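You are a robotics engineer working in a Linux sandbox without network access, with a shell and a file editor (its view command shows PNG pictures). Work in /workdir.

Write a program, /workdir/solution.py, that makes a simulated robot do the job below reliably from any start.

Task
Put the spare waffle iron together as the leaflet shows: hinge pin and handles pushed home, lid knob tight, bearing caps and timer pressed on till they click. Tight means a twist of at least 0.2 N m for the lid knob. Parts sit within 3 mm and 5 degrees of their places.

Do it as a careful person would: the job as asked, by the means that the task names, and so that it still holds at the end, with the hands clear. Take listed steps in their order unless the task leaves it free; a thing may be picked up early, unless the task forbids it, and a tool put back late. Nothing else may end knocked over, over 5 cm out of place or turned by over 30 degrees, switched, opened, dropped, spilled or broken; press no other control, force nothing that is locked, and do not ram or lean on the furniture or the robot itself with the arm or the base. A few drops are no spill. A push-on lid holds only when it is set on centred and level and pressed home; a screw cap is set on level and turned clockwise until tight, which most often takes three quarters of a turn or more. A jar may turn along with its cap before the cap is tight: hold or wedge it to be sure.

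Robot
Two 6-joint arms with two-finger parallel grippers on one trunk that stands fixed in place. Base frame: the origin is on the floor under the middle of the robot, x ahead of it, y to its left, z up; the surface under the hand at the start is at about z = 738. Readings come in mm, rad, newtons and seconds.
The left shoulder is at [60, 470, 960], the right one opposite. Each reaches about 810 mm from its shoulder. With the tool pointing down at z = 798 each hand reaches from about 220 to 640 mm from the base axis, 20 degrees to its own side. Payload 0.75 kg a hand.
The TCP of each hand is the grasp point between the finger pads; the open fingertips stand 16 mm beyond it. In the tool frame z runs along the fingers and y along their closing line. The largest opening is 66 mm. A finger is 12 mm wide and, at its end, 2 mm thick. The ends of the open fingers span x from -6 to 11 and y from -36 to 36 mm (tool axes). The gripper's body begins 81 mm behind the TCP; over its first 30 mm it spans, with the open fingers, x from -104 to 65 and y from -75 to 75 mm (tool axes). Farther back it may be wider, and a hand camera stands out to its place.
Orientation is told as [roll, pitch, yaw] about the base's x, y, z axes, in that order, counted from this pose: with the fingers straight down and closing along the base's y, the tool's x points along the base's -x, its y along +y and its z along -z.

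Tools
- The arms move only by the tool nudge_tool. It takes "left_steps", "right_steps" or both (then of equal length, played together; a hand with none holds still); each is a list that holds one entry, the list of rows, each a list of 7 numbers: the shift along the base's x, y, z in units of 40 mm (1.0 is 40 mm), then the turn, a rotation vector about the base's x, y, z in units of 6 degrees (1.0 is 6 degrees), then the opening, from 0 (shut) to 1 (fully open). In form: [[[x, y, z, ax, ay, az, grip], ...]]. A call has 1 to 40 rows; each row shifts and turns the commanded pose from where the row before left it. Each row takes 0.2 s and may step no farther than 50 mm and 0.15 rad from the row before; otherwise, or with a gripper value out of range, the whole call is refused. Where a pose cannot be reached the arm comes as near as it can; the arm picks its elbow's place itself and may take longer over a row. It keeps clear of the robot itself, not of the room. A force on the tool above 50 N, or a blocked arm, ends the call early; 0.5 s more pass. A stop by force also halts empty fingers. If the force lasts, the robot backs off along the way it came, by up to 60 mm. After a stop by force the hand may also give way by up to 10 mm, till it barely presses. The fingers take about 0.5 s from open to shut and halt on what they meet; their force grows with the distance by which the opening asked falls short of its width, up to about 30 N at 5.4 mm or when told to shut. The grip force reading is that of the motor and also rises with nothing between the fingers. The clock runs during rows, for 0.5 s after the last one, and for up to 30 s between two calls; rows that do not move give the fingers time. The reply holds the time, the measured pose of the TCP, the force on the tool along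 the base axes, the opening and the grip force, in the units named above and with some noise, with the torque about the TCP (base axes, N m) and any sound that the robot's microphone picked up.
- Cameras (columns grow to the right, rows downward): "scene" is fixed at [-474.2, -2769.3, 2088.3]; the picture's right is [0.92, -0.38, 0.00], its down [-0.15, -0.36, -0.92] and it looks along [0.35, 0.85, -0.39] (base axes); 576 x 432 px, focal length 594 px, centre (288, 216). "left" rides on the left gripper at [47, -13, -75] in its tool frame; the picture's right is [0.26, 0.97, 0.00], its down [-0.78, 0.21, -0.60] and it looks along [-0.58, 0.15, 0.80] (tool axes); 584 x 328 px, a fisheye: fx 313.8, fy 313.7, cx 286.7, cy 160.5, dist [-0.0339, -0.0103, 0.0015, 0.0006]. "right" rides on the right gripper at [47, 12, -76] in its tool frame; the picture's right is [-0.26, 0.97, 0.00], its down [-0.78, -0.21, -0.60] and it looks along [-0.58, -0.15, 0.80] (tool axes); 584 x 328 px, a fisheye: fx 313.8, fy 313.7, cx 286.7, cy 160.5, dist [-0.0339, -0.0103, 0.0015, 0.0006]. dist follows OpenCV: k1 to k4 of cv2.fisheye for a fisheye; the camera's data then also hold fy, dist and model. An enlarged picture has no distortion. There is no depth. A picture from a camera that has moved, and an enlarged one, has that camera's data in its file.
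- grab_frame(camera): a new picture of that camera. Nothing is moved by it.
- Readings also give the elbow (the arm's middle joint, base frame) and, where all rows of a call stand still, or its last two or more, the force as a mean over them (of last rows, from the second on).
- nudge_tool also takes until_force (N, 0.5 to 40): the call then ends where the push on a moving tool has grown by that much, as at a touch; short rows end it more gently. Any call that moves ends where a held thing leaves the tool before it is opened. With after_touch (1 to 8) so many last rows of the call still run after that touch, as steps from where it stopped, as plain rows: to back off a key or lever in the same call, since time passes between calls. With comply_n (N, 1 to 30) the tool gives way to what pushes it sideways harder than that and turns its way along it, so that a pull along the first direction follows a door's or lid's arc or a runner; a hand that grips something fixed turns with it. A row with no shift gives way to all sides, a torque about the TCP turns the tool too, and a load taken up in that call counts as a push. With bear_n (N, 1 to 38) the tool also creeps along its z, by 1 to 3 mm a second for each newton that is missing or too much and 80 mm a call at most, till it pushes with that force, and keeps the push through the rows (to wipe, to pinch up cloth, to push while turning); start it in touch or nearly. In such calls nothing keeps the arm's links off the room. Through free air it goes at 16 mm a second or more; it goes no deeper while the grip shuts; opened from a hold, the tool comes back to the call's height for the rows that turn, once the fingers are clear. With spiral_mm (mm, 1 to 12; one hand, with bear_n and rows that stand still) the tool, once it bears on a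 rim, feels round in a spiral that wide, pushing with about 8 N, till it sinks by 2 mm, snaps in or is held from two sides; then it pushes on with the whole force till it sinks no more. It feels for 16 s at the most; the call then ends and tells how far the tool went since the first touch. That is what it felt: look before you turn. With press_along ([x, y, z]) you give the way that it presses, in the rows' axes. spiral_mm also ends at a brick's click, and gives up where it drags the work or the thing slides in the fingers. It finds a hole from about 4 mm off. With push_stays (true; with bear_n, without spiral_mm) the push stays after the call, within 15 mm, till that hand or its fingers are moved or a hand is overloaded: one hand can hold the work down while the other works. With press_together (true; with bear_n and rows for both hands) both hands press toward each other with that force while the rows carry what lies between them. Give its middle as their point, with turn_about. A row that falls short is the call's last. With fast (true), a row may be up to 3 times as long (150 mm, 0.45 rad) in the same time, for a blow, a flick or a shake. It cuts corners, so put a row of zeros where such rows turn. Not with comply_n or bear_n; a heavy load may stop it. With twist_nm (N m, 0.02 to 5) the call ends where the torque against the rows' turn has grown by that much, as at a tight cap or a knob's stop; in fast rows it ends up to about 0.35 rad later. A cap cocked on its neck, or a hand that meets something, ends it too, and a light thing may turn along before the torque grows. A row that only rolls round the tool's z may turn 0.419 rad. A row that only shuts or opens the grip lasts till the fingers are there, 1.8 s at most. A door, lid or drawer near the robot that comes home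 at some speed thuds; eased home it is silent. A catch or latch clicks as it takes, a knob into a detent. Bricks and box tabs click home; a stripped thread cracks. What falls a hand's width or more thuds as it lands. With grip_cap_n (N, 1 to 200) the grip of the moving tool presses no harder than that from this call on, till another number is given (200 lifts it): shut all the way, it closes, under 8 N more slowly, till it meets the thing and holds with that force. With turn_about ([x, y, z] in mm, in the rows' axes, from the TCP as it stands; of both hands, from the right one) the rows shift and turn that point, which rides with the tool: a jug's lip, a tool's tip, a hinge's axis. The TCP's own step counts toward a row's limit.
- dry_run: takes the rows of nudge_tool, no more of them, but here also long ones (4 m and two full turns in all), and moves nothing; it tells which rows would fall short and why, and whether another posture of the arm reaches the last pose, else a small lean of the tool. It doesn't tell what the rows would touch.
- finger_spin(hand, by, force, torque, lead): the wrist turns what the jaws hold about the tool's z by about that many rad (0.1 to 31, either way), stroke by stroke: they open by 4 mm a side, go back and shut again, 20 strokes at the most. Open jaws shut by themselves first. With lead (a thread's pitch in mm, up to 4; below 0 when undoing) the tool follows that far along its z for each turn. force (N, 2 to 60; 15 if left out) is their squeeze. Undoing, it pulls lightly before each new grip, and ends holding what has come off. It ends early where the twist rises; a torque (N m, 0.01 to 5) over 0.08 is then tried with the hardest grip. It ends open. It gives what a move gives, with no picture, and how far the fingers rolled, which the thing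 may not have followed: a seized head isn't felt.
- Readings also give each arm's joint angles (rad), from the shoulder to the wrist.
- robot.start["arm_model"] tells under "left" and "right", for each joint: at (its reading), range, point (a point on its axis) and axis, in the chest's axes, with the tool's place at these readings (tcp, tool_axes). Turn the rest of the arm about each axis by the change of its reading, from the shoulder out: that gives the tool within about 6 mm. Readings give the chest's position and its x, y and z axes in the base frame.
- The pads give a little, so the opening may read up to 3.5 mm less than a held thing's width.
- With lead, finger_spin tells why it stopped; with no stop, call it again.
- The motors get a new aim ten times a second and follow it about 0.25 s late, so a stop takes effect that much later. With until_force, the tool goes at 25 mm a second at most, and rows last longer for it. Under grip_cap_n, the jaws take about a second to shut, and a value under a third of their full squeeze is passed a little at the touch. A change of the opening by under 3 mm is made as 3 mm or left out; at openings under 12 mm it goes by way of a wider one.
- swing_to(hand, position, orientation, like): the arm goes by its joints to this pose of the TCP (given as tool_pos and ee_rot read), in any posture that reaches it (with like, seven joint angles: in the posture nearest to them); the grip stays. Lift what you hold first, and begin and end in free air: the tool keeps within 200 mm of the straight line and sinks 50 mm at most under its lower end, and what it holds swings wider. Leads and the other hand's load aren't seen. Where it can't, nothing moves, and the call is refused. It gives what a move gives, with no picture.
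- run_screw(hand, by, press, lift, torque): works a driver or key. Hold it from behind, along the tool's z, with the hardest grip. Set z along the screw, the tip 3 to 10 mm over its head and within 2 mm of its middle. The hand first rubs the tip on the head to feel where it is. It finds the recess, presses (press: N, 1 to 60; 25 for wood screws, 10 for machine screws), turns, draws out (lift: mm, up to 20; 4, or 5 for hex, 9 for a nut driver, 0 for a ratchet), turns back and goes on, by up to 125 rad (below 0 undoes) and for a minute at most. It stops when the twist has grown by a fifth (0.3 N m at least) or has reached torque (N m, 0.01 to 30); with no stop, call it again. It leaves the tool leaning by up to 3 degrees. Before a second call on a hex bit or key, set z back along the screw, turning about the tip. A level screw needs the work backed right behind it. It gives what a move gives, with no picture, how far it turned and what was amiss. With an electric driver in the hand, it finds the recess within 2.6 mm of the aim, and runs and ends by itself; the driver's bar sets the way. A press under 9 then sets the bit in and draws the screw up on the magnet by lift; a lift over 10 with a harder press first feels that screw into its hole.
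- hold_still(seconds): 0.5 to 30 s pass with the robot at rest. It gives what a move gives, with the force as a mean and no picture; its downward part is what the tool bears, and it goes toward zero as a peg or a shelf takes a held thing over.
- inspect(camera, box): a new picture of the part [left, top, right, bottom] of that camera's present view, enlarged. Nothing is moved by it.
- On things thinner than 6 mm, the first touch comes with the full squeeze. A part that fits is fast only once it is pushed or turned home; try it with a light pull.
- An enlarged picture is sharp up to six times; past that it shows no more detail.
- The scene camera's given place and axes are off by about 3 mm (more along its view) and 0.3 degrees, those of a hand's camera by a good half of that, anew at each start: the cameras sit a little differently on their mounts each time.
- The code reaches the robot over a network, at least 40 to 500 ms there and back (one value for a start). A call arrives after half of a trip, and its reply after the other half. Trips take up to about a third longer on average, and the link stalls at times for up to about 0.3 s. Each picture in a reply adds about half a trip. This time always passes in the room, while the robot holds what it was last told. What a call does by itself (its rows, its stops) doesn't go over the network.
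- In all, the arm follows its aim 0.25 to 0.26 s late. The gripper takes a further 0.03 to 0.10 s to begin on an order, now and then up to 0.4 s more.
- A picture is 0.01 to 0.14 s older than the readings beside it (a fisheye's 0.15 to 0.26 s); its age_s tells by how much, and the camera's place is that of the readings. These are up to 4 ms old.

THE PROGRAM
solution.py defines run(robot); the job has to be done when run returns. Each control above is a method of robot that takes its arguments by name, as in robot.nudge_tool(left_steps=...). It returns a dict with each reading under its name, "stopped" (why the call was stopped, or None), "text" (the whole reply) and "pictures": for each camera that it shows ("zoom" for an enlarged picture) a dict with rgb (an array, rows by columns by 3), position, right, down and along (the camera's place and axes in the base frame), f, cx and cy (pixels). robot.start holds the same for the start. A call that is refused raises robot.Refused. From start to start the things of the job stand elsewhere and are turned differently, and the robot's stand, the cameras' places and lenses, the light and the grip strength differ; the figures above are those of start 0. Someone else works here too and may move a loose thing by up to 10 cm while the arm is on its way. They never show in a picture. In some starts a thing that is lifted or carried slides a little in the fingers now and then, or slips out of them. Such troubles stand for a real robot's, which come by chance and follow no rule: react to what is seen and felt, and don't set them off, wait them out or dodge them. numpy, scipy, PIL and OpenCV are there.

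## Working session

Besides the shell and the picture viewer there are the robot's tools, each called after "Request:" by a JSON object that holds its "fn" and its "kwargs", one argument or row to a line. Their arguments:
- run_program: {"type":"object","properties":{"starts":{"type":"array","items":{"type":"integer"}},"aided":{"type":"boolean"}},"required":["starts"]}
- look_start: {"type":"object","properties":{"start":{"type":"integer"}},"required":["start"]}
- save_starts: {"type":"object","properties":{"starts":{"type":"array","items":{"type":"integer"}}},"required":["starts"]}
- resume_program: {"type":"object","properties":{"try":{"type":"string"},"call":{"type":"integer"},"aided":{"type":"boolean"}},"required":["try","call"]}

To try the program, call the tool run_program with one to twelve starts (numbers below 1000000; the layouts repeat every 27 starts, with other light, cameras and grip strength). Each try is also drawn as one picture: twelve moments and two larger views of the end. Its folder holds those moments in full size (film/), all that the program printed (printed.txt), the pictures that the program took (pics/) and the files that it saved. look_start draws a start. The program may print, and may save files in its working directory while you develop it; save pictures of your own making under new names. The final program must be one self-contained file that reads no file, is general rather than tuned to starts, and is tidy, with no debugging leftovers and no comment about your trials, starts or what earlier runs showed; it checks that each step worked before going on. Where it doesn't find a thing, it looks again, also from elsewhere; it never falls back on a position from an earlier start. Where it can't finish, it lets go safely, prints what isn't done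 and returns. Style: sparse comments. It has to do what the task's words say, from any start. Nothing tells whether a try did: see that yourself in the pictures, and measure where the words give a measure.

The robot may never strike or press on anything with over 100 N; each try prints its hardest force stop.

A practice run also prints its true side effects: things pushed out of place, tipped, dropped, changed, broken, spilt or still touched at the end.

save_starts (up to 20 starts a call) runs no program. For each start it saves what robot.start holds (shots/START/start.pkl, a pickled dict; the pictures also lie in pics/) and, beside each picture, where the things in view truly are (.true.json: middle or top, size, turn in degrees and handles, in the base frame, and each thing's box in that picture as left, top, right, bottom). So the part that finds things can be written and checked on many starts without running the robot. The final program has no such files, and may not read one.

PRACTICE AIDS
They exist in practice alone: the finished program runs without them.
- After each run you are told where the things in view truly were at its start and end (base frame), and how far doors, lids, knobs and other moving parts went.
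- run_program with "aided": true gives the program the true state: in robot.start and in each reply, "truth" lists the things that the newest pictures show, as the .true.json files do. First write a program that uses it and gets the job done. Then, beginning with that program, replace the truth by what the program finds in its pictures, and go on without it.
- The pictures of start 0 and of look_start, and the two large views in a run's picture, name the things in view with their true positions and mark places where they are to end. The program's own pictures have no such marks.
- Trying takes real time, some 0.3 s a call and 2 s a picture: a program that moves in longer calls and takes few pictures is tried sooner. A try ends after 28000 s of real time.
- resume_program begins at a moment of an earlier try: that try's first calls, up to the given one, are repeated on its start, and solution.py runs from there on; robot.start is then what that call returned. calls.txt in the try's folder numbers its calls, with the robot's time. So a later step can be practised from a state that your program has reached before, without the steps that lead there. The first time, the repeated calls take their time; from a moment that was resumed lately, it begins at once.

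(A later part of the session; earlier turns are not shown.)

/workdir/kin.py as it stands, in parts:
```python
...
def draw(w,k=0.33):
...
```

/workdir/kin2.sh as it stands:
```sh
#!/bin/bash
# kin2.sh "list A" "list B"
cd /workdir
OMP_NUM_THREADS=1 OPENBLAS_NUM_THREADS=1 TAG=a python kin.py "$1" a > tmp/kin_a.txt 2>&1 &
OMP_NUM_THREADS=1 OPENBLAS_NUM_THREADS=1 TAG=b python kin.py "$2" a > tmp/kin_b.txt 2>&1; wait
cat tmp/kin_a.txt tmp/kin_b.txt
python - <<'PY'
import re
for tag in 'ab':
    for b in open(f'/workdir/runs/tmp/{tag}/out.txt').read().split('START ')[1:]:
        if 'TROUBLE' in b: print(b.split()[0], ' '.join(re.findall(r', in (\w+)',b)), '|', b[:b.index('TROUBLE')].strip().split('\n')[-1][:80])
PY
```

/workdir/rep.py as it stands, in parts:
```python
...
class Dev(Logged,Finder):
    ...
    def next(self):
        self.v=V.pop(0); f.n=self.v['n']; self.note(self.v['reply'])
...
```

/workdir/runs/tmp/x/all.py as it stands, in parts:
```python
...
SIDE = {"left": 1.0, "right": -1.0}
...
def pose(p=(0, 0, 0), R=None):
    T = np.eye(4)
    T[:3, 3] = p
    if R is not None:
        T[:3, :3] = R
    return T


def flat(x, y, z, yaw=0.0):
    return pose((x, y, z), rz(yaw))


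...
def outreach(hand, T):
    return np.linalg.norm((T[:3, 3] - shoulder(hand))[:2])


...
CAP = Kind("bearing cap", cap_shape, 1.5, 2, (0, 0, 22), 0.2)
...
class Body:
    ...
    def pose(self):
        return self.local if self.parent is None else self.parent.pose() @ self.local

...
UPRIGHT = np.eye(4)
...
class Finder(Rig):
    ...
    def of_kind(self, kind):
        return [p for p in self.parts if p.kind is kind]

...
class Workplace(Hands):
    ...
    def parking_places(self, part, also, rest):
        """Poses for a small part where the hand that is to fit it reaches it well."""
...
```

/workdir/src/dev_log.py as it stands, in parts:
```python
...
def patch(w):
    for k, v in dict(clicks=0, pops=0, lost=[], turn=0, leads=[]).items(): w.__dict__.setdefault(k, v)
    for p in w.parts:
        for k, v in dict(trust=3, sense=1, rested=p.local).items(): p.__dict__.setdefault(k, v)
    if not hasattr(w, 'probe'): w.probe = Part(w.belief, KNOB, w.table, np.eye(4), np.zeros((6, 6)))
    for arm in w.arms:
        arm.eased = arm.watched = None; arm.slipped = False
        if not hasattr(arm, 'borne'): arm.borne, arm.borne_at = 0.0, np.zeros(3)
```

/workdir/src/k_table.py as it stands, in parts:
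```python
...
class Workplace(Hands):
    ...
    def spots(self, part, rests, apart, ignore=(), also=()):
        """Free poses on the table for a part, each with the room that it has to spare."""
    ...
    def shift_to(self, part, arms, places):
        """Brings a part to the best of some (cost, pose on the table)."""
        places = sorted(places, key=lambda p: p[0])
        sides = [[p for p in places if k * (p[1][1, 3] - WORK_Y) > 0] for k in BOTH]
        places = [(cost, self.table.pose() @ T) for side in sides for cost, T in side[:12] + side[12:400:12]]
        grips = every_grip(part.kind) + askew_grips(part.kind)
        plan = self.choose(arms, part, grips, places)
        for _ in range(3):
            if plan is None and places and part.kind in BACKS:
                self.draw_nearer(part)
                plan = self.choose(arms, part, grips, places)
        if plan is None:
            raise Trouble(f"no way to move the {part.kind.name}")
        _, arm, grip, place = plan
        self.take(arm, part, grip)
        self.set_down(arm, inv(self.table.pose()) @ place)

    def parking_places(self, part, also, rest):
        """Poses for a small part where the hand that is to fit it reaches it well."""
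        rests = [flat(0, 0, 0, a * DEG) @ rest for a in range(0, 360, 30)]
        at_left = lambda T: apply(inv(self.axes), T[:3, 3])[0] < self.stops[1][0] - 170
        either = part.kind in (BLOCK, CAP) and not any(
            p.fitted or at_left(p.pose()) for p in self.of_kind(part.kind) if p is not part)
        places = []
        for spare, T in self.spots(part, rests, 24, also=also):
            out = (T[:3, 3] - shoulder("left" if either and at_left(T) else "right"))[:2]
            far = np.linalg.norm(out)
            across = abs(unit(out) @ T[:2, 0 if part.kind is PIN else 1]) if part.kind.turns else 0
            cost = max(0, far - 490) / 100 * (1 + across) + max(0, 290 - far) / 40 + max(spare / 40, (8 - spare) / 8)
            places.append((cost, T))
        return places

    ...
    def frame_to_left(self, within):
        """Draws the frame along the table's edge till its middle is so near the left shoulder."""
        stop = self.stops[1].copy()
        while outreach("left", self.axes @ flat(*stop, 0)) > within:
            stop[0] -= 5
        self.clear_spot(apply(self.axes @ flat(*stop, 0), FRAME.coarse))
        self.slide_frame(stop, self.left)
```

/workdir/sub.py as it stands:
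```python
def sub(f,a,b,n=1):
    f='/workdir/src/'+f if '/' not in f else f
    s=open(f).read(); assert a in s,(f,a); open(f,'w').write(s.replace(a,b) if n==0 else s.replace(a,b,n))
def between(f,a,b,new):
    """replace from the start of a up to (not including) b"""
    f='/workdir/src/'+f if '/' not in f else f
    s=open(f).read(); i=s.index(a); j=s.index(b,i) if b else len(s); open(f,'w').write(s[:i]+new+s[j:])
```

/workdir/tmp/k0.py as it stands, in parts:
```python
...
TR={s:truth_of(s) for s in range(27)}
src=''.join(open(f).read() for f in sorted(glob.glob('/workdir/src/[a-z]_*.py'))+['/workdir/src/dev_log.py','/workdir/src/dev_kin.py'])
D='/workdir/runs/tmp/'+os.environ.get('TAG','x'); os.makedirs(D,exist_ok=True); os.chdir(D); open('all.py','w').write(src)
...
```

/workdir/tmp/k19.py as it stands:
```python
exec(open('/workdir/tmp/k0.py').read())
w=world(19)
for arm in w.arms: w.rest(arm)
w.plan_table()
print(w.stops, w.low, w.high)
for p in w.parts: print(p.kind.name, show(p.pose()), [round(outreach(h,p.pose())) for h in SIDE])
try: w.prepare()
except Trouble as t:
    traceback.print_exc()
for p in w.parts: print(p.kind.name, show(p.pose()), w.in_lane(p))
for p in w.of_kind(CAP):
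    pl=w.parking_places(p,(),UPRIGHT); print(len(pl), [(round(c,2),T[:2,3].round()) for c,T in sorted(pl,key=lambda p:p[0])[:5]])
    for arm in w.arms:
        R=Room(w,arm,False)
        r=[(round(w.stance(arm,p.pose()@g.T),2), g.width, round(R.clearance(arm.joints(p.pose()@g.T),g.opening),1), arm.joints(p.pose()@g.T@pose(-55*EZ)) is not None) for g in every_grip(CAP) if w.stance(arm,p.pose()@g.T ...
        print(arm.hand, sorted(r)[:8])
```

```bash
cd /workdir && cat >> tmp/k19.py <<'E'
p=w.of_kind(CAP)[0]
pl=w.parking_places(p,(),UPRIGHT)
print([(round(c,2),tuple(T[:2,3].round()),round(outreach('right',T))) for c,T in sorted(pl,key=lambda p:outreach('right',p[1]))[:40:2]])
exec(open('/workdir/kin.py').read().split('def draw')[1].split('ims=[]')[0].join(['def draw','']))
cv2.imwrite('/workdir/tmp/a.png',draw(w,0.7))
E
rm -f tmp/a.png; python tmp/k19.py 2>&1 | tail -1; cat src/f_arm.py
```

```text
[(np.float64(4.32), (np.float64(719.0), np.float64(-403.0)), 662), (np.float64(2.1), (np.float64(465.0), np.float64(80.0)), 683), (np.float64(2.22), (np.float64(475.0), np.float64(81.0)), 690), (np.float64(1.69), (np.float64(464.0), np.float64(90.0)), 691), (np.float64(2.16), (np.float64(464.0), np.float64(90.0)), 691), (np.float64(2.02), (np.float64(464.0), np.float64(90.0)), 691), (np.float64(2.34), (np.float64(485.0), np.float64(82.0)), 696), (np.float64(1.4), (np.float64(474.0), np.float64(91.0)), 697), (np.float64(2.13), (np.float64(474.0), np.float64(91.0)), 697), (np.float64(1.4), (np.float64(474.0), np.float64(91.0)), 697), (np.float64(2.13), (np.float64(474.0), np.float64(91.0)), 697), (np.float64(1.01), (np.float64(463.0), np.float64(100.0)), 698), (np.float64(1.01), (np.float64(463.0), np.float64(100.0)), 698), (np.float64(2.47), (np.float64(495.0), np.float64(82.0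)), 703), (np.float64(1.6), (np.float64(484.0), np.float64(92.0)), 704), (np.float64(2.24), (np.float64(484.0), np.float64(92.0)), 704), (np.float64(1.6), (np.float64(484.0), np.float64(92.0)), 704), (np.float64(2.24), (np.float64(484.0), np.float64(92.0)), 704), (np.float64(1.72), (np.float64(473.0), np.float64(101.0)), 705), (np.float64(1.09), (np.float64(473.0), np.float64(101.0)), 705)]


# ---------------------------------------------------------------- the arms

DRAG, DRAG_BY_LOAD = vec(0.1, 0.27, 0.1, 0.14, 0.15, 0.14) * DEG, vec(0, 0.06, 0.06, 0, 0, 0) * DEG
GIVE = vec(0.88, 0.23, 0.23, 0.85, 0.9, 3.0) * DEG
SAG = vec(0, 0.65, 0.6, 0, 0, 0)
EASE, STRAIN, STRENGTH = 10.0, 10.5, 11.0
Q_MID = vec(0.5, 0.3, 1.5, 0, 1.2, 0)
DRIFT = spread(0.45, 0.45, 0.45, 0.08, 0.08, 0.08)
FINGER = np.array([(-1.6, 0, 16), (8.5, 0, 16), (8.5, 1.3, 16), (-1.6, 1.3, 16), (18, 5, -34), (18, 25, -34),
                   (-29, 7, -60), (-29, 25, -60), (18, 7, -60), (18, 25, -60)])
KNUCKLE = np.array([(21 + 11 * np.cos(a), y, 11 * np.sin(a) - 46) for a in np.arange(12) * np.pi / 6 for y in (5, 26)]
                   + [(x, y, -66) for x in (-28, 24) for y in (6, 30)])


def corners(x, y, z):
    return np.array([(a, b, c) for a in x for b in y for c in z], float)


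def crust(points, step):
    """Points all over the convex hull of some corners."""
    found = []
    for a, b, c in points[ConvexHull(points).simplices]:
        n = int(1.5 * np.linalg.norm([b - a, c - a, c - b], axis=1).max() / step) + 1
        i, j = np.nonzero(np.add.outer(np.arange(n + 1), np.arange(n + 1)) <= n)
        found.append(a + np.outer(i / n, b - a) + np.outer(j / n, c - a))
    return thinned(np.vstack(found), step)


JAW = [FINGER, KNUCKLE, corners((-26, 22), (5, 40), (-95, -64))]
PALM = [corners((-30, 25), pm(63), (-102, -74)), corners(pm(28), pm(32), (-220, -100)),
        corners((-112, -58), pm(22), (-137, -92)), corners((-60, -28), pm(20), (-137, -105)),
        corners((25, 66), pm(26), (-102, -64))]
JAW_POINTS = np.vstack([crust(FINGER, 3.0)[crust(FINGER, 3.0)[:, 2] > -15]] + [crust(P, 9.0) for P in JAW])
PALM_POINTS = np.vstack([crust(P, 18.0) for P in PALM])
JAW_SOLIDS, PALM_SOLIDS = [hull(P) for P in JAW], [hull(P) for P in PALM]


def hand_points(width):
    jaw = JAW_POINTS + EY * width / 2
    return np.vstack([jaw, jaw * (1, -1, 1), PALM_POINTS])


def hand_shape(width):
    s = Shape(1)
    for body in PALM_SOLIDS:
        s.solid(body)
    for body in JAW_SOLIDS:
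        for k in BOTH:
            s.solid(Convex(body.n * (1, k, 1), body.d + body.n[:, 1] * width / 2))
    return s


def finger_edges(width):
    s = Shape(1.5)
    for k in BOTH:
        back, front, outer, heel, brow = [(x, k * (y + width / 2), z) for x, y, z in (
            (-1.62, -0.13, 16), (8.45, -0.13, 16), (8.45, 1.14, 16), (-23.5, 5.94, -45), (15.65, 18.96, -22))]
        s.line(front, back, (0, -k, 0), EZ, weight=3)
        s.line(back, heel, (0, -k, 0), (-1, 0, 0.15))
        s.line(outer, brow, (0, k, 0.4), (1, 0, 0.25))
    return s.done()


def from_platform(P):
    """Distances from the slab that carries the arms."""
    return np.linalg.norm(np.maximum(P[:, ::2] - (178, 838), 0), axis=1)


def from_body(hand, T):
    P = apply(T, PALM_POINTS)
    return min(from_platform(P).min(), np.linalg.norm((P - shoulder(hand))[:, :2], axis=1).min() - 35)


def read_pose(reply, hand):
    roll, pitch, yaw = reply[hand + "_ee_rot"]
    return pose(reply[hand + "_tool_pos"], rz(yaw) @ ry(pitch) @ rx(roll) @ DOWN)


class Arm:
    """One arm: where its tool truly is, and the rows that bring it somewhere in spite of play and sag."""

    def __init__(self, hand, start, belief):
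        self.hand, self.belief = hand, belief
        self.errors = np.zeros(36)
        deviation = np.r_[vec(1.5, 0.6, 0.6, 3.5, 2.5, 4) * DEG, np.full(6, 0.25 * DEG),
                          vec(0, 0.03, 0.08, 0.3, 0.3, 0) * DEG, 5, 5, 5, np.full(3, 0.35 * DEG),
                          0.8, 0.8, 0.8, np.full(3, 0.1 * DEG), np.sqrt(np.diag(DRIFT))]
        belief.add(self, np.diag(deviation ** 2))
        self.held = self.hold = self.touching = self.eased = self.watched = self.q = None
        self.borne, self.borne_at, self.slipped = 0.0, np.zeros(3), False
        self.grip, self.bias, self.side, self.pushing = 1.0, np.zeros(6), np.zeros(6), np.zeros(3)
        self.note(start)
        self.lose_track()
        self.given_mount = inv(read_pose(start, hand)) @ Camera(start["pictures"][hand]).T
        self.lens = Camera(start["pictures"][hand])
        self.eye = Body(belief, self, self.given_mount, spread(1.8, 1.8, 1.8, 0.17, 0.17, 0.17))
        self.fingers = Body(belief, self, np.eye(4), np.zeros((6, 6)))

    def note(self, reply):
        q = np.delete(np.array(reply[self.hand + "_joint angles"], float), 2)
        finer = joints_for(self.hand, read_pose(reply, self.hand))
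        if finer is not None and np.abs(finer - q).max() < 0.004:
            q = finer
        if self.q is not None:
            far, turned = gap(forward(self.hand, q), forward(self.hand, self.q))
            kept = np.exp(-far / 200 - turned / 1.5)
            self.errors[30:] *= kept
            self.belief.fade(slice(self.at.stop - 6, self.at.stop), kept, (1 - kept ** 2) * DRIFT)
        self.q = self.last = q
        self.width = reply[self.hand + "_gripper_width"]
        self.force = np.array(reply.get(self.hand + "_mean force", reply[self.hand + "_contact_force"]))

    def has_hold(self):
        return not self.slipped and self.width > max(self.hold.width - 6, 0.4 * self.hold.width)

    def load(self, q):
        return weight_torques(self.hand, q) + torques(self.hand, q, -EZ * self.borne, self.borne_at)

    def effort(self, q, weight):
        """The torque on the shoulder with a weight in the hand."""
        return weight_torques(self.hand, q)[1] + torques(self.hand, q, -EZ * weight)[1]

    def _offsets(self, q):
        e = self.errors
        return e[:6] + e[6:12] * (q - Q_MID) + e[12:18] * self.load(q)

    def _ends(self):
        S = pose(shoulder(self.hand))
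        return S @ screw(self.errors[18:24]) @ inv(S), screw(self.errors[24:30] + self.errors[30:])

    def pose(self, q=None):
        q = self.q if q is None else q
        base, tool = self._ends()
        return base @ forward(self.hand, q + self._offsets(q)) @ tool

    def joints(self, T, margin=0.05):
        """The readings at which the tool truly is at T, or None."""
        base, tool = self._ends()
        q = joints_for(self.hand, inv(base) @ T @ inv(tool))
        if q is None or margin and T[0, 3] < 420 and from_body(self.hand, T) < 12:
            return None
        q = q - self._offsets(q - self.errors[:6])
        inside = np.all(q > Q_LOW + margin) and np.all(q < Q_HIGH - margin)
        return q if inside and q[2] > 0.3 + margin and q[4] > 0.15 + margin else None

    def slopes(self):
        axes, points, T = arm_axes(self.hand, self.q + self._offsets(self.q))
        J = np.vstack([(np.cross(axes, T[:3, 3] - points) @ T[:3, :3]).T, (axes @ T[:3, :3]).T])
        G = np.zeros((6, len(self.belief.P)))
        G[:, self.at] = np.hstack([J, J * (self.q - Q_MID), J * self.load(self.q),
                                   adjoint(inv(T) @ pose(shoulder(self.hand))), np.eye(6), np.eye(6)])
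        return G

    def shift(self, dx):
        self.errors = self.errors + dx

    def sag(self, q):
        return GIVE * (self.load(q) - (1 - SAG) * weight_torques(self.hand, q))

    def drag(self, q):
        """How far friction lets each joint trail its aim."""
        return DRAG + DRAG_BY_LOAD * np.abs(self.load(q))

    def softness(self, way):
        """How far the tool gives along a direction, in mm for each newton."""
        return 1000 * GIVE @ torques(self.hand, self.q, way) ** 2

    def rows(self, path, push=None):
        """Rows for a list of joint readings; push is a force that the tool is to exert at the end."""
        rows, self.eased = [], None
        for k, q in enumerate(path):
            drag = self.drag(q)
            self.side = np.clip(self.side + (q - self.last) / (0.04 * DEG + 0.1 * drag), -1, 1)
            self.aim = q - self.sag(q) - self.bias + self.side * drag
            if push is not None:
                self.aim = self.aim + GIVE * torques(self.hand, q, push[k])
            rows += self.rows_to(forward(self.hand, self.aim))
            self.last = q
        return rows

    def rows_to(self, T):
        shift = T[:3, 3] - self.command[:3, 3]
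        turn = rotvec(T[:3, :3] @ self.command[:3, :3].T)
        n = int(max(np.linalg.norm(shift) / 48, np.linalg.norm(turn) / 0.145)) + 1
        self.command = T
        return [[*map(float, shift / 40 / n), *map(float, turn / (6 * DEG) / n), self.grip]] * n

    def still(self, count):
        return [[0.0] * 6 + [self.grip]] * count

    def learn(self):
        """After a move through free air: correct the sag by where the joints came to rest."""
        off, drag = self.q - self.aim - self.sag(self.q) - self.bias, self.drag(self.q)
        sliding = np.abs(self.side) > 0.9
        beyond = off - np.clip(off, -drag, drag)
        self.bias += np.where(sliding, 0.5 * (off + self.side * drag + beyond), beyond)
        self.side = np.clip(-(self.q - self.aim - self.sag(self.q) - self.bias) / drag, -1, 1)

    def lose_track(self):
        """After a stop or a seeking move the robot's own aim lies about where the arm is."""
        self.side[:] = 0
        self.aim = self.q - self.sag(self.q) - self.bias
        self.command, self.in_step = forward(self.hand, self.aim), False

    def limbs(self, q=None):
        elbow, wrist, _ = arm_points(self.hand, self.q if q is None else q)
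        return np.vstack([np.linspace(shoulder(self.hand), elbow, 6)[2:], np.linspace(elbow, wrist, 9)[1:]])

    def mask(self, view):
        covered = np.zeros(view.free.shape, np.uint8)
        back = inv(self.eye.local)
        for k in BOTH:
            for piece in (FINGER, KNUCKLE):
                P = apply(back, (piece + EY * self.width / 2) * (1, k, 1))
                P = P[P[:, 2] > 1]
                rim = P[ConvexHull(P[:, :2] / P[:, 2:]).vertices]
                rim = np.concatenate([np.linspace(rim[i - 1], rim[i], 8) for i in range(len(rim))])
                cv2.fillPoly(covered, [np.clip(view.cam.pixels(rim), -9000, 9000).round().astype(np.int32)], 1)
        grow = 2 * int(1.5 + view.cam.f[0] / 300) + 1
        view.free = (cv2.dilate(covered, np.ones((grow, grow))) == 0) & (view.rgb.max(2) > 0)
```

View /workdir/tmp/a.png

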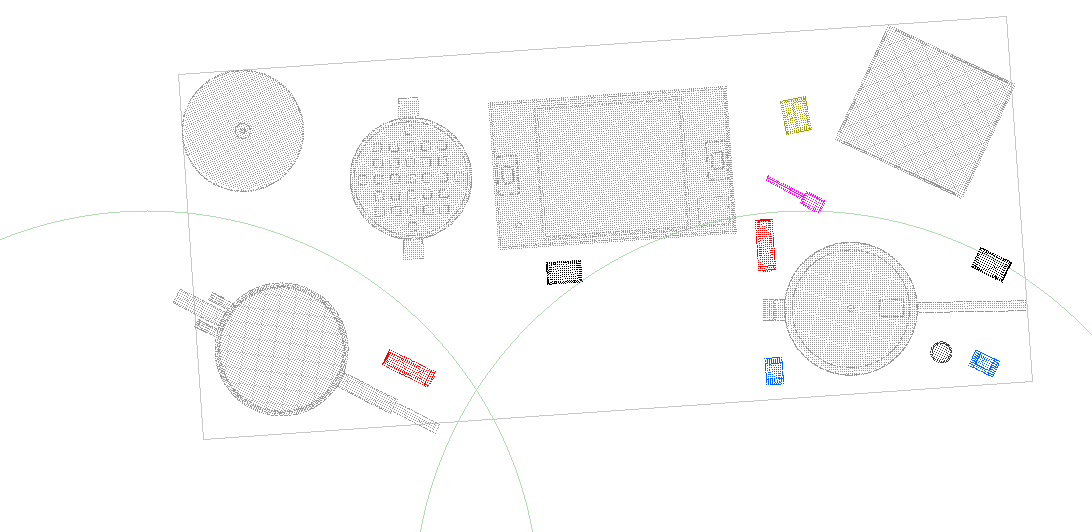

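```bash
cd /workdir && cat > tmp/p.py <<'E'
from sub import *
sub('k_table.py','''        places = sorted(places, key=lambda p: p[0])
        sides =''','''        hands = [arm.hand for arm in arms if outreach(arm.hand, part.pose()) < 750] or SIDE
        places = sorted((p for p in places if min(outreach(hand, p[1]) for hand in hands) < 750), key=lambda p: p[0])
        sides =''')
sub('k_table.py','self.spots(part, rests, 24, also=also)','self.spots(part, rests, 24 - 2 * min(self.tries, 4), also=also)')
sub('k_table.py','''        stop = self.stops[1].copy()
        while outreach("left", self.axes @ flat(*stop, 0)) > within:
            stop[0] -= 5
''','''        stops = [self.stops[1] - (far, 0) for far in range(0, 140, 5)]
        stop = next((s for s in stops if outreach("left", self.axes @ flat(*s, 0)) < within), stops[-1])
''')
sub('dev_log.py','turn=0, leads=[])','turn=0, leads=[], handled=[])')
E
PYTHONPATH=. python tmp/p.py; grep -n "handled" src/*.py; ./kin2.sh "[19]" "[3]"
```

```text
src/dev_log.py:171:    for k, v in dict(clicks=0, pops=0, lost=[], turn=0, leads=[], handled=[]).items(): w.__dict__.setdefault(k, v)
src/i_survey.py:62:        self.turn, self.leads, self.handled = 0, [], []
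src/i_survey.py:89:        for rest, stencil in STENCILS[kind][:None if self.turn or kind in self.handled else 1]:
src/i_survey.py:280:        self.handled = [p.kind for p in self.lost]
 mv hou   both housi [421. 278.] -117 1.2 (-116, 30, 31, 10.7) (232, 20, 14, 10.9)   drag handle 0.0
   drag handle 0.0
   drag handle 0.0
   trouble eared grid no way to move the handle
   drag handle 0.0
   drag handle 0.0
   drag handle 0.0
   trouble eared grid no way to move the handle
   drag handle 0.0
   drag handle 0.0
   drag handle 0.0
   trouble eared grid no way to move the handle
   drag handle 0.0
   drag handle 0.0
   drag handle 0.0
   trouble eared grid no way to move the handle
   drag handle 0.0
   drag handle 0.0
   drag handle 0.0
   trouble eared grid no way to move the handle
19 15 eared grid: no way to move the handle calls 639 pics 157 cpu 113 [ 435.26 -130.  ]
 mv hou   both housi [404. 275.] -121 1.0 (-116, 20, 32, 10.7) (232, 20, 14, 10.8)   both eared [404. 145.] -50 2.6 (-64, 40, 18, 10.4) (0, 20, 7, 10.4)3 15 ok calls 711 pics 223 cpu 70 [ 399.87 -130.  ]
19 attempt do_step do_step fit_eared stage_eared clear_spot park shift_to attempt do_step do_step fit_eared stage_eared clear_spot park shift_to attempt do_step do_step fit_eared stage_eared clear_spot park shift_to attempt do_step do_step fit_eared stage_eared clear_spot park shift_to attempt do_step do_step fit_eared stage_eared clear_spot park shift_to assemble attempt do_step do_step fit_eared stage_eared clear_spot park shift_to |  step eared grid
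```

```bash
cd /workdir && cat src/i_survey.py; cat src/g_find.py
```

```text
# ---------------------------------------------------------------- looking over the table

LARGE = (FRAME, EARED, BOSSED, LID, HOUSING, PAN)
SMALL = (BLOCK, HANDLE, PIN, TIMER, CAP, KNOB)
PAIRS = (BLOCK, HANDLE, CAP)
LOOKS = {"right": ((400, -560), (690, -620), (640, -360), (590, -150), (380, -260), (380, -80)),
         "left": ((400, 260), (680, 380), (630, 140), (560, -80), (380, -20))}
MIDDLES = ((600, -150), (660, -230), (560, -60), (700, -80), (500, -260), (450, -100), (600, 80), (600, -400))
STENCILS = {}


def mouth_shape():
    s = Shape(1.0)
    s.prism(rectangle(pm(8), pm(6.1, 10))[::-1], (-35.6, 20), "x", caps=(CREASE, None), sides=False)
    return s.done()


MOUTH = mouth_shape()


def telltale(kind, X):
    """The edges that tell a part from one that is much like it, or from itself turned round."""
    x, y, z = X.T
    return {EARED: abs(y) > 88, HOUSING: (z > 28) | (x > 182), PAN: z > 17, LID: abs(x) > 97}.get(kind, z > 16)


def by_pieces(fit, kind):
    """For each third of a part and for its telltale: the share that is in view, and how much of that fits."""
    eye = inv(fit.C)[:3, 3]
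    X, seen, _ = fit.shape.facing(eye)
    seen[seen] = ~fit.shape.hides(X[seen], eye)
    along = X[:, np.ptp(X[:, :2], axis=0).argmax()]
    third = np.digitize(along, np.percentile(along[seen], (33, 67)))
    pieces = np.array([third == 0, third == 1, third == 2, telltale(kind, X)])
    t = fit.trace(9999)
    if len(t.uv) < 12:
        return np.zeros((2, 4))
    t.search(4)
    trust = t.pull(fit.C, max(1.0, 0.25 * fit.view.cam.f[0] / np.linalg.norm(eye)))[1]
    shown = pieces[:, t.index].sum(1)
    return shown / (pieces[:, seen].sum(1) + 1e-9), pieces[:, t.index] @ trust / (shown + 1e-9)


class Trial:
    """A kind of part tried at a place in a view."""

    def __init__(self, kind, local, fit, bar):
        self.kind, self.local, self.fit, self.rank, self.good = kind, local, fit, 0.0, False
        if fit.shown > (60 if kind in LARGE else 10) and fit.strain < 30:
            shares, fits = by_pieces(fit, kind)
            worth = fit.worth() - max(0.0, 0.5 - tint(fit.view, kind, fit.C))
            self.rank = worth + 0.4 * (fits[3] - 0.5) * (shares[3] > 0.2) - 0.12 * (kind in (PAN, BOSSED))
            self.good = worth > bar and fits.min() > 0.35 and shares.min() > (0.4 if kind in LARGE else 0.7)


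class Finder(Rig):
    def __init__(self, robot):
        super().__init__(robot)
        self.probe = Part(self.belief, KNOB, self.table, np.eye(4), np.zeros((6, 6)))
        self.turn, self.leads, self.handled = 0, [], []

    def of_kind(self, kind):
        return [p for p in self.parts if p.kind is kind]

    def missing(self):
        return [k for k in LARGE + SMALL if len(self.of_kind(k)) < 1 + (k in PAIRS)]

    def unexplained(self, view, claimed=()):
        """The pixels that show no known thing."""
        back, other = inv(view.arm.eye.pose()), self.other(view.arm)
        covered = np.zeros(view.free.shape, np.uint8)
        clouds = [(apply(p.pose(), p.kind.coarse), 7) for p in self.parts] + [(P, 7) for P in claimed] + [
            (self.leaflet, 11), (apply(other.pose(), hand_points(66)), 15), (other.limbs(), 45)]
        for P, radius in clouds:
            P = apply(back, P)
            P = P[P[:, 2] > 20]
            sizes = radius * view.cam.f[0] / np.linalg.norm(P, axis=1)
            for uv, size in zip(view.cam.pixels(P).round().astype(int).tolist(), sizes.round().astype(int).tolist()):
                cv2.circle(covered, uv, size, 1, -1)
        return covered == 0

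    def candidates(self, view, kind, free):
        if kind not in STENCILS:
            STENCILS[kind] = [(rest, Stencil(kind, rest)) for rest in [UPRIGHT] + toppled(kind)]
        eye, found = inv(self.table.pose()) @ view.arm.eye.pose(), []
        low, high = np.maximum(eye[:2, 3] - 430, (260 if kind in LARGE else 200, -860)), np.minimum(eye[:2, 3] + 430, (880, 620))
        for rest, stencil in STENCILS[kind][:None if self.turn or kind in self.handled else 1]:
            sweep = Sweep(view, inv(eye), stencil, low, high, free)
            found += [(score, [T @ rest for T in poses])
                      for score, poses in sweep.places(kind.turns if abs(rest[2, 2]) > 0.5 else 1, 2 if kind in LARGE else 3)]
        return [(score, poses) for score, poses in found if np.linalg.norm((poses[0] - eye)[:3, 3]) < 600]

    def trial(self, view, kind, local, leeway):
        probe = self.probe
        probe.kind, probe.shape = kind, kind.shape
        probe.put(self.table, local, lying(local, 60, 30))
        wide = self.expect(view, probe)
        sight, up = unit(kind.shape.middle - inv(wide.C0)[:3, 3]), local[2, :3]
        pinned = np.zeros((6, 6))
        pinned[:3, :3] = (np.eye(3) - np.outer(sight, sight)) / leeway ** 2
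        pinned[3:, 3:] = np.outer(up, up) * (kind.shape.size / leeway) ** 2
        S = np.linalg.inv(np.linalg.inv(wide.S) + pinned)
        wide.C = Fit(view, kind.shape, wide.C0, (S + S.T) / 2, wide.others).best(self.belief.dice).C
        return Trial(kind, local, wide.refine(), 0.58 - 0.04 * self.turn)

    def adopt(self, trial):
        kind, local, fit, view = trial.kind, trial.local, trial.fit, trial.fit.view
        part = next((p for p in self.lost if p.kind is kind), None)
        if part is None:
            part = Part(self.belief, kind, self.table, local, lying(local, 60, 30))
        else:
            self.lost.remove(part)
            part.put(self.table, local, lying(local, 60, 30))
        self.belief.take(view.arm.eye, part, fit)
        part.trust, part.sense = 1, 0.0
        self.parts.append(part)
        self.record(view, part, fit, True)
        self.check_ends(view, part)

    def crowded(self, kind, local):
        P = apply(self.table.pose() @ local, kind.coarse)
        return any((nearest(cKDTree(apply(p.pose(), p.kind.coarse)[:, :2]), P[:, :2], 6) < 6).mean() > 0.2
                   for p in self.parts if p.parent is self.table)

    def find_large(self, view):
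        """The best fit goes first; one that is too little in view is not taken, but keeps others off its place."""
        free, claimed = self.unexplained(view), []
        hints = [(kind, view.arm.eye.pose(), self.table.pose() @ T) for kind in self.missing() if kind in LARGE
                 for score, poses in self.candidates(view, kind, free) if score > 0.2 for T in poses]
        while hints:
            trials = [self.trial(view, kind, self.sighted_anew(view, eye, T), 5.0) for kind, eye, T in hints]
            self.noted(view, trials)
            best = max(trials, key=lambda t: t.rank)
            if best.good:
                self.adopt(best)
            elif best.rank > 0.55:
                claimed.append(apply(view.arm.eye.pose() @ best.fit.C, best.kind.coarse))
                self.follow_up(best)
            hints = [h for h, t in zip(hints, trials) if t.rank > 0.35 and t.kind in self.missing()
                     and t is not best and (gap(t.local, best.local)[0] > 100 or best.rank < 0.55 and not best.good)]
        return claimed

    def sighted_anew(self, view, eye, T):
        """The place on the table that a view shows where it showed T, when its camera was thought to be at eye."""
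        now = inv(self.table.pose()) @ view.arm.eye.pose()
        T = now @ inv(eye) @ T
        return flat(*(now + (T - now) * now[2, 3] / (now - T)[2, 3])[:2, 3], 0, yaw_of(T))

    def find_small(self, view, claimed):
        """Each place that may show a small part is enlarged, and all kinds that come into question are tried on it."""
        free, arm = self.unexplained(view, claimed), view.arm
        hints = [(score, kind, T) for kind in self.missing() if kind in SMALL
                 for score, poses in self.candidates(view, kind, free) if score > 0.45 for T in poses]
        for _, _, at in sorted(hints, key=lambda h: -h[0]):
            here = [h for h in hints if gap(h[2], at)[0] < 25]
            hints = [h for h in hints if gap(h[2], at)[0] >= 25]
            here = [(kind, T) for _, kind, T in here if kind in self.missing() and not self.crowded(kind, T)]
            if here:
                close = self.picture(arm, apply(self.table.pose() @ at, (0, 0, 15)), 130)
                trials = [self.trial(close, kind, T, 3.0) for kind, T in here]
                self.noted(close, trials)
                best = max(trials, key=lambda t: t.rank)
                if best.good:
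                    self.adopt(best)
                else:
                    self.follow_up(best)

    def follow_up(self, trial):
        if trial.rank > 0.68 - 0.06 * self.turn:
            self.leads.append((trial.kind, trial.fit.view.arm.eye.pose() @ trial.fit.C))

    def noted(self, view, trials):
        pass

    def check_ends(self, view, part):
        """A handle is open at one end only; True if it turns out to lie the other way round."""
        if part.kind is not HANDLE:
            return False
        fit, flip = self.expect(view, part), flat(0, 0, 0, np.pi)
        for k, C in ((1, fit.C), (-1, fit.C @ flip)):
            sight = inv(C)[:3, 3] - (-37, 0, 10)
            pixels = -unit(sight)[0] * 12 * view.cam.f[0] / np.linalg.norm(sight)
            t = Trace(view, MOUTH, C, fit.others)
            if pixels > 9 and len(t.uv) > 35:
                t.search(4)
                shown = t.pull(C, 1.0 + pixels / 30)[1].mean()
                part.sense += k * (shown - 0.52) * min(pixels / 15, 2.0)
                self.noted_end(view, part, k, pixels, shown)
        if part.sense < 0:
            part.sense = -part.sense
            part.put(part.parent, part.local @ flip, spread(1.5, 1.5, 0.5, 0.5, 0.5, 1.5))
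            return True
        return False

    def noted_end(self, *a):
        pass

    def measure_all(self, view, but=None, within=420):
        """Checks the parts near the camera; one that is missed in plain view too often counts as lost."""
        eye = view.arm.eye.pose()[:3, 3]
        near = [p for p in self.parts if p is not but and np.linalg.norm(p.centre() - eye) < within]
        for part in sorted(near, key=lambda p: (p.trust < 2, -p.shape.size)):
            if part.trust < 2 and not self.in_plain_view(view, part):
                continue
            seen = self.measure(view, part, 0.41 if part.trust > 1 else 0.51 - 0.03 * self.turn)
            part.trust = min(3, part.trust + (seen is True) - (seen is False and self.in_plain_view(view, part)))
            if part.trust <= 0 and part.parent is self.table and not part.fitted:
                self.lose(part)

    def scan(self, arm):
        view = self.picture(arm)
        self.measure_all(view, within=640)
        self.find_small(view, self.find_large(view))

    def find_mouth(self, arm, part):
        """Looks at a handle from one of its ends."""
        sideways = lambda T: -abs(unit((T @ arm.eye.local)[:3, 3] - part.centre()) @ part.pose()[:3, 0])
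        poses = [T for far in (230, 300, 380) for T in self.viewpoints(arm, part.centre(), far, (45, 35, 55))]
        if self.go_to_any(arm, sorted(poses, key=lambda T: sideways(T) + 0.1 * self.belief.dice.rand())):
            self.measure_all(self.picture(arm))
            close = self.picture(arm, part.centre(), 110)
            if part in self.parts and self.measure(close, part) and self.check_ends(close, part):
                self.measure(close, part)

    def in_plain_view(self, view, part):
        fit = self.expect(view, part)
        return by_pieces(fit, part.kind)[0].mean() > 0.7 and np.linalg.norm(fit.C[:3, 3]) < 540

    def look_at(self, arm, at, distance):
        at = at + self.belief.dice.randn(3) * (20, 20, 0) * self.turn
        steepness = np.roll((70, 60, 50, 40), -self.turn)
        if self.go_to_any(arm, self.viewpoints(arm, at, distance, steepness, (290, 120))):
            self.scan(arm)

    def spot_frame(self, view):
        known, self.parts = self.parts, []
        trials = [self.trial(view, FRAME, T, 5.0) for _, poses in self.candidates(view, FRAME, view.free) for T in poses]
        self.parts = known
        self.noted(view, trials)
        best = max(trials, key=lambda t: t.rank, default=None)
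        if best is None or not best.good:
            return False
        if self.parts:
            fit = self.expect(view, self.parts[0])
            fit.C = best.fit.C
            self.belief.take(view.arm.eye, self.parts[0], fit.refine())
            self.record(view, self.parts[0], fit, True)
            return fit.strain < 25
        self.adopt(best)
        return True

    def view_frame(self, arm, wrists):
        """Measures the frame with the wrist turned in some ways; returns how often that worked."""
        frame, seen = self.parts[0], 0
        for wrist in wrists:
            self.leaflet = apply(frame.pose(), crust(corners(pm(260), (135, 345), (0, 275)), 12.0))
            poses = [T for far in (400, 480) for T in self.viewpoints(arm, frame.centre(), far, (60, 70, 50, 40))]
            if self.go_to_any(arm, sorted(poses, key=lambda T: np.abs(arm.joints(T)[3::2] - wrist).sum())):
                seen += bool(self.measure(self.picture(arm), frame, 0.5))
        return seen

    def get_bearings(self, arm):
        """A hand's camera points some degrees off at first; views of the frame from several sides tell how far."""
        before, parts = self.belief.snapshot(), list(self.parts)
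        for k, spot in enumerate(MIDDLES):
            self.turn = k // 3
            at = parts[0].centre() + (*np.subtract(spot, MIDDLES[0]) / 3, 0) if parts else apply(self.table.pose(), (*spot, 0))
            if self.go_to_any(arm, self.viewpoints(arm, at, 450, np.roll((70, 60, 50, 40), -self.turn), (290, 120))):
                if self.spot_frame(self.picture(arm)) and self.view_frame(arm, ((0.5, 1), (-0.5, -1), (0, 0))) > 1:
                    self.parts[0].trust = 3
                    return
            self.belief.restore(before)
            self.parts = list(parts)
        raise Trouble("the frame is not found")

    def survey(self):
        """Looks over the table till each part has been seen twice, in each round from other places."""
        self.handled = [p.kind for p in self.lost]
        arms = self.arms if self.lost and self.lost[0].centre()[1] > 0 else self.arms[::-1]
        for self.turn in range(4):
            for arm in arms:
                mine = lambda T: outreach(arm.hand, T) < outreach(self.other(arm).hand, T)
                self.leads += [(p.kind, p.pose()) for p in self.lost if mine(p.pose()) and not self.turn]
                looks = list(LOOKS[arm.hand])
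                for _ in range(16):
                    self.leads = [(k, T) for k, T in self.leads if k in self.missing()]
                    lead = next((k for k, (_, T) in enumerate(self.leads) if mine(T)), None)
                    if lead is not None and (self.lost or not looks):
                        kind, T = self.leads.pop(lead)
                        self.look_at(arm, apply(T, kind.shape.middle), 300 + kind.shape.size)
                        self.leads = [(k, B) for k, B in self.leads if gap(T, B)[0] > 60]
                    elif looks and self.missing():
                        self.look_at(arm, apply(self.table.pose(), (*looks.pop(0), 0)), 450 - 35 * self.turn)
                for part in list(self.parts):
                    if part in self.parts and part.trust < 2 and mine(part.pose()):
                        self.look_at(arm, part.centre(), 260 + part.shape.size)
                for part in self.of_kind(HANDLE):
                    if part.sense < 0.25 and mine(part.pose()) and not part.fitted:
                        self.find_mouth(arm, part)
                self.rest(arm)
        self.turn = 0
        if self.missing():
            raise Missing("not found: " + ", ".join(kind.name for kind in self.missing()))


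# ---------------------------------------------------------------- finding parts on the table

RED, BLUE, DARK, GREEN, PLAIN = range(5)
UPRIGHT = np.eye(4)


def resting(kind, R):
    """The pose of a part that lies on the table, turned by R."""
    P = kind.skin @ R.T
    return pose((*-P[:, :2].mean(0), -P[:, 2].min()), R)


def toppled(kind):
    """The ways in which a small part can lie other than upright, so far as they look different."""
    ways = {BLOCK: (ry, rx), CAP: (ry, rx), HANDLE: (rx,), KNOB: (rx,), TIMER: (rx, ry)}.get(kind, ())
    turns = [about(k * np.pi / 2) for about in ways for k in (BOTH if kind is TIMER else (1,))]
    return [resting(kind, R) for R in turns + [rx(np.pi)] * (kind in (BLOCK, CAP, KNOB, TIMER))]


def colours(view):
    """How much each pixel is red, blue, dark, green, or none of these."""
    if not hasattr(view, "colours"):
        rgb = cv2.GaussianBlur(view.rgb.astype(np.float32), (0, 0), 1.0)
        light = rgb.mean(2)
        r, g, b = np.moveaxis(rgb + 8, 2, 0)
        bright = np.percentile(light[view.free], 85) if view.free.any() else 200
        red, blue, green = (np.clip(v, 0, 1) for v in (
            ((r - g) / r - 0.25) / 0.12, ((b - r) / b - 0.25) / 0.15, ((g - r) / g - 0.12) / 0.1 * (g > b)))
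        vivid = np.maximum(red, blue)
        dark = np.clip((0.68 - light / bright) / 0.15, 0, 1) * (1 - vivid)
        view.colours = np.array([red, blue, dark, green, (1 - vivid) * (1 - dark)], np.float32)
    return view.colours


def paint(kind, P):
    """The colour of points on a part, or -1 where it tells nothing."""
    x, y, z = P.T
    if kind is FRAME:
        return np.where((abs(x - 140) < 20) & (abs(y + 72) < 18), RED, DARK)
    if kind is PIN:
        return np.where(y < -17, RED, -1)
    if kind is TIMER:
        top = np.where((abs(x) < 16) & (abs(y - 6.5) < 6), GREEN, np.where(np.hypot(x, y + 9.4) < 3.5, RED, -1))
        return np.where(z > 18, np.where((abs(x) > 8) & (y < -4), PLAIN, top), PLAIN)
    return np.full(len(P), {BLOCK: BLUE, HANDLE: RED, CAP: DARK, KNOB: DARK, EARED: DARK, BOSSED: DARK}.get(kind, -1))


def some(rows, most):
    return rows[np.random.RandomState(0).permutation(len(rows))[:most]]


def tint(view, kind, C):
    """How well the colours in a view agree with a part at C."""
    P = some(kind.skin, 1500)
    uv = view.cam.pixels(apply(C, P))
    shown = view.inside(uv) & ~kind.shape.hides(P, inv(C)[:3, 3], -1.5)
    colour, (u, v) = paint(kind, P)[shown], uv[shown].round().astype(int).T
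    agree = [min(1.0, colours(view)[c, v, u][colour == c].mean() * (3 if c == GREEN else 1))
             for c in np.unique(colour) if c >= 0 and (colour == c).sum() > 3]
    return np.mean(agree) if agree else 1.0


class Stencil:
    """What a part that rests in a given way shows from above: rows of x, y, level, direction or colour, weight."""

    def __init__(self, kind, rest):
        s, above = kind.shape, apply(inv(rest), (0, 0, 5000))
        X, seen, outline = s.facing(above)
        P, D = apply(rest, X), s.D @ rest[:3, :3].T
        keep = seen & (np.abs(D[:, 2]) < 0.3) & ~s.hides(X, above)
        keep &= (np.maximum(s.A @ rest[2, :3], s.B @ rest[2, :3]) > 0.5) & (P[:, 2] > 3)
        level = lambda z: np.round(z / 6) * 6
        edges = np.c_[P[:, :2], level(P[:, 2]), np.arctan2(D[:, 1], D[:, 0]), 1.0 + outline]
        self.edges = some(edges[keep], 110)
        self.edges[:, 4] /= self.edges[:, 4].sum()
        P, colour = apply(rest, kind.skin), paint(kind, kind.skin)
        keep = (colour >= 0) & ~s.hides(kind.skin, above, -0.8)
        groups = [some(np.c_[P[:, :2], level(P[:, 2]), colour][keep & (colour == c)], 16) for c in set(colour[keep])]
        self.spots = np.vstack([np.zeros((0, 5))] + [np.c_[g, np.full(len(g), 0.6 / len(g) / len(groups))]
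                                                     for g in groups])
        self.reach = np.linalg.norm(self.edges[:, :2], axis=1).max()


class Sweep:
    """Slides a stencil over a view that is laid out on the table, within a rectangle of it."""

    def __init__(self, view, C, stencil, low, high, free):
        self.view, self.C, self.stencil, self.free = view, C, stencil, free
        self.cell = np.clip(stencil.reach / 28, 1.5, 4.0)
        self.pad = int(stencil.reach / self.cell) + 6
        self.count = np.maximum(((high - low) / self.cell).astype(int), 1)
        self.origin = low - self.pad * self.cell
        self.grid = np.moveaxis(np.indices(self.count + 2 * self.pad), 0, -1) * self.cell + self.origin
        scale = view.cam.f[0] / np.linalg.norm(apply(C, (*(low + high) / 2, 0)))
        self.blur = 2 if scale * self.cell < 2.8 else 4 if scale * self.cell < 5.5 else 7
        self.levels, self.layers = {}, {}

    def layer(self, z, direction=None, colour=None):
        if z not in self.levels:
            P = apply(self.C, np.dstack([self.grid, np.full(self.grid.shape[:2], z)]))
            uv = self.view.cam.pixels(P)
            ok = self.view.inside(uv) & (P[..., 2] > 30)
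            u, v = np.moveaxis(np.where(ok[..., None], uv + 0.5, 0).astype(int), -1, 0)
            self.levels[z] = u, v, (ok & self.free[v, u]).astype(np.float32), np.gradient(uv, axis=(0, 1))
        u, v, ok, (along_x, along_y) = self.levels[z]
        key = z, direction, colour
        if key not in self.layers:
            if colour is None:
                t = along_x * np.cos(direction * np.pi / 16) + along_y * np.sin(direction * np.pi / 16)
                k = np.round(np.arctan2(t[..., 0], -t[..., 1]) / np.pi * BINS).astype(int) % BINS
                self.layers[key] = self.view.edge_maps(self.blur)[k, v, u] * ok
            else:
                self.layers[key] = (colours(self.view)[colour, v, u] - 0.5) * ok
        return self.layers[key], ok

    def scores(self, yaw, first, count):
        total, shown = np.zeros((2, *count), np.float32)
        R = rz(yaw)[:2, :2] / self.cell
        for rows in (self.stencil.edges, self.stencil.spots):
            places = np.round(rows[:, :2] @ R.T).astype(int) + self.pad + first
            for (i, j), (z, what, weight) in zip(places.tolist(), rows[:, 2:].tolist()):
                if rows is self.stencil.edges:
                    layer, ok = self.layer(z, direction=round((what + yaw) / np.pi * 16) % 16)
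                    shown += weight * ok[i:i + count[0], j:j + count[1]]
                else:
                    layer, ok = self.layer(z, colour=int(what))
                total += weight * layer[i:i + count[0], j:j + count[1]]
        return total / np.maximum(shown, 0.75) - (shown < 0.45)

    def places(self, turns, most):
        """The likeliest places, each as its score and a few poses."""
        step = self.cell / self.stencil.reach
        yaws = np.arange(0, 2 * np.pi / turns, max(2 * step, 6 * DEG)) if turns else np.zeros(1)
        stack = np.array([self.scores(yaw, 0, self.count) for yaw in yaws])
        best, found = stack.max(0), []
        while len(found) < most and best.max() > 0.12:
            at = np.array(np.unravel_index(best.argmax(), best.shape))
            by_yaw, poses = stack[(slice(None), *(slice(max(a - 2, 0), a + 3) for a in at))].max((1, 2)), []
            for _ in range(2 if turns else 1):
                coarse = yaws[by_yaw.argmax()]
                by_yaw[np.abs(wrap(yaws - coarse, 2 * np.pi / max(turns, 1))) < 0.5] = -9
                fine = coarse + (np.arange(-3, 4) * 1.5 * DEG if turns else np.zeros(1))
                near = np.array([self.scores(yaw, at - 3, (7, 7)) for yaw in fine])
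                k, i, j = np.unravel_index(near.argmax(), near.shape)
                poses.append((near.max(), flat(*self.grid[tuple(at + self.pad - 3 + (i, j))], 0, fine[k])))
            top = max(score for score, _ in poses)
            found.append((top, [T for score, T in poses if score > 0.7 * top]))
            best[np.linalg.norm(np.moveaxis(np.indices(best.shape), 0, -1) - at, axis=2) * self.cell < 28] = -9
        return found
```

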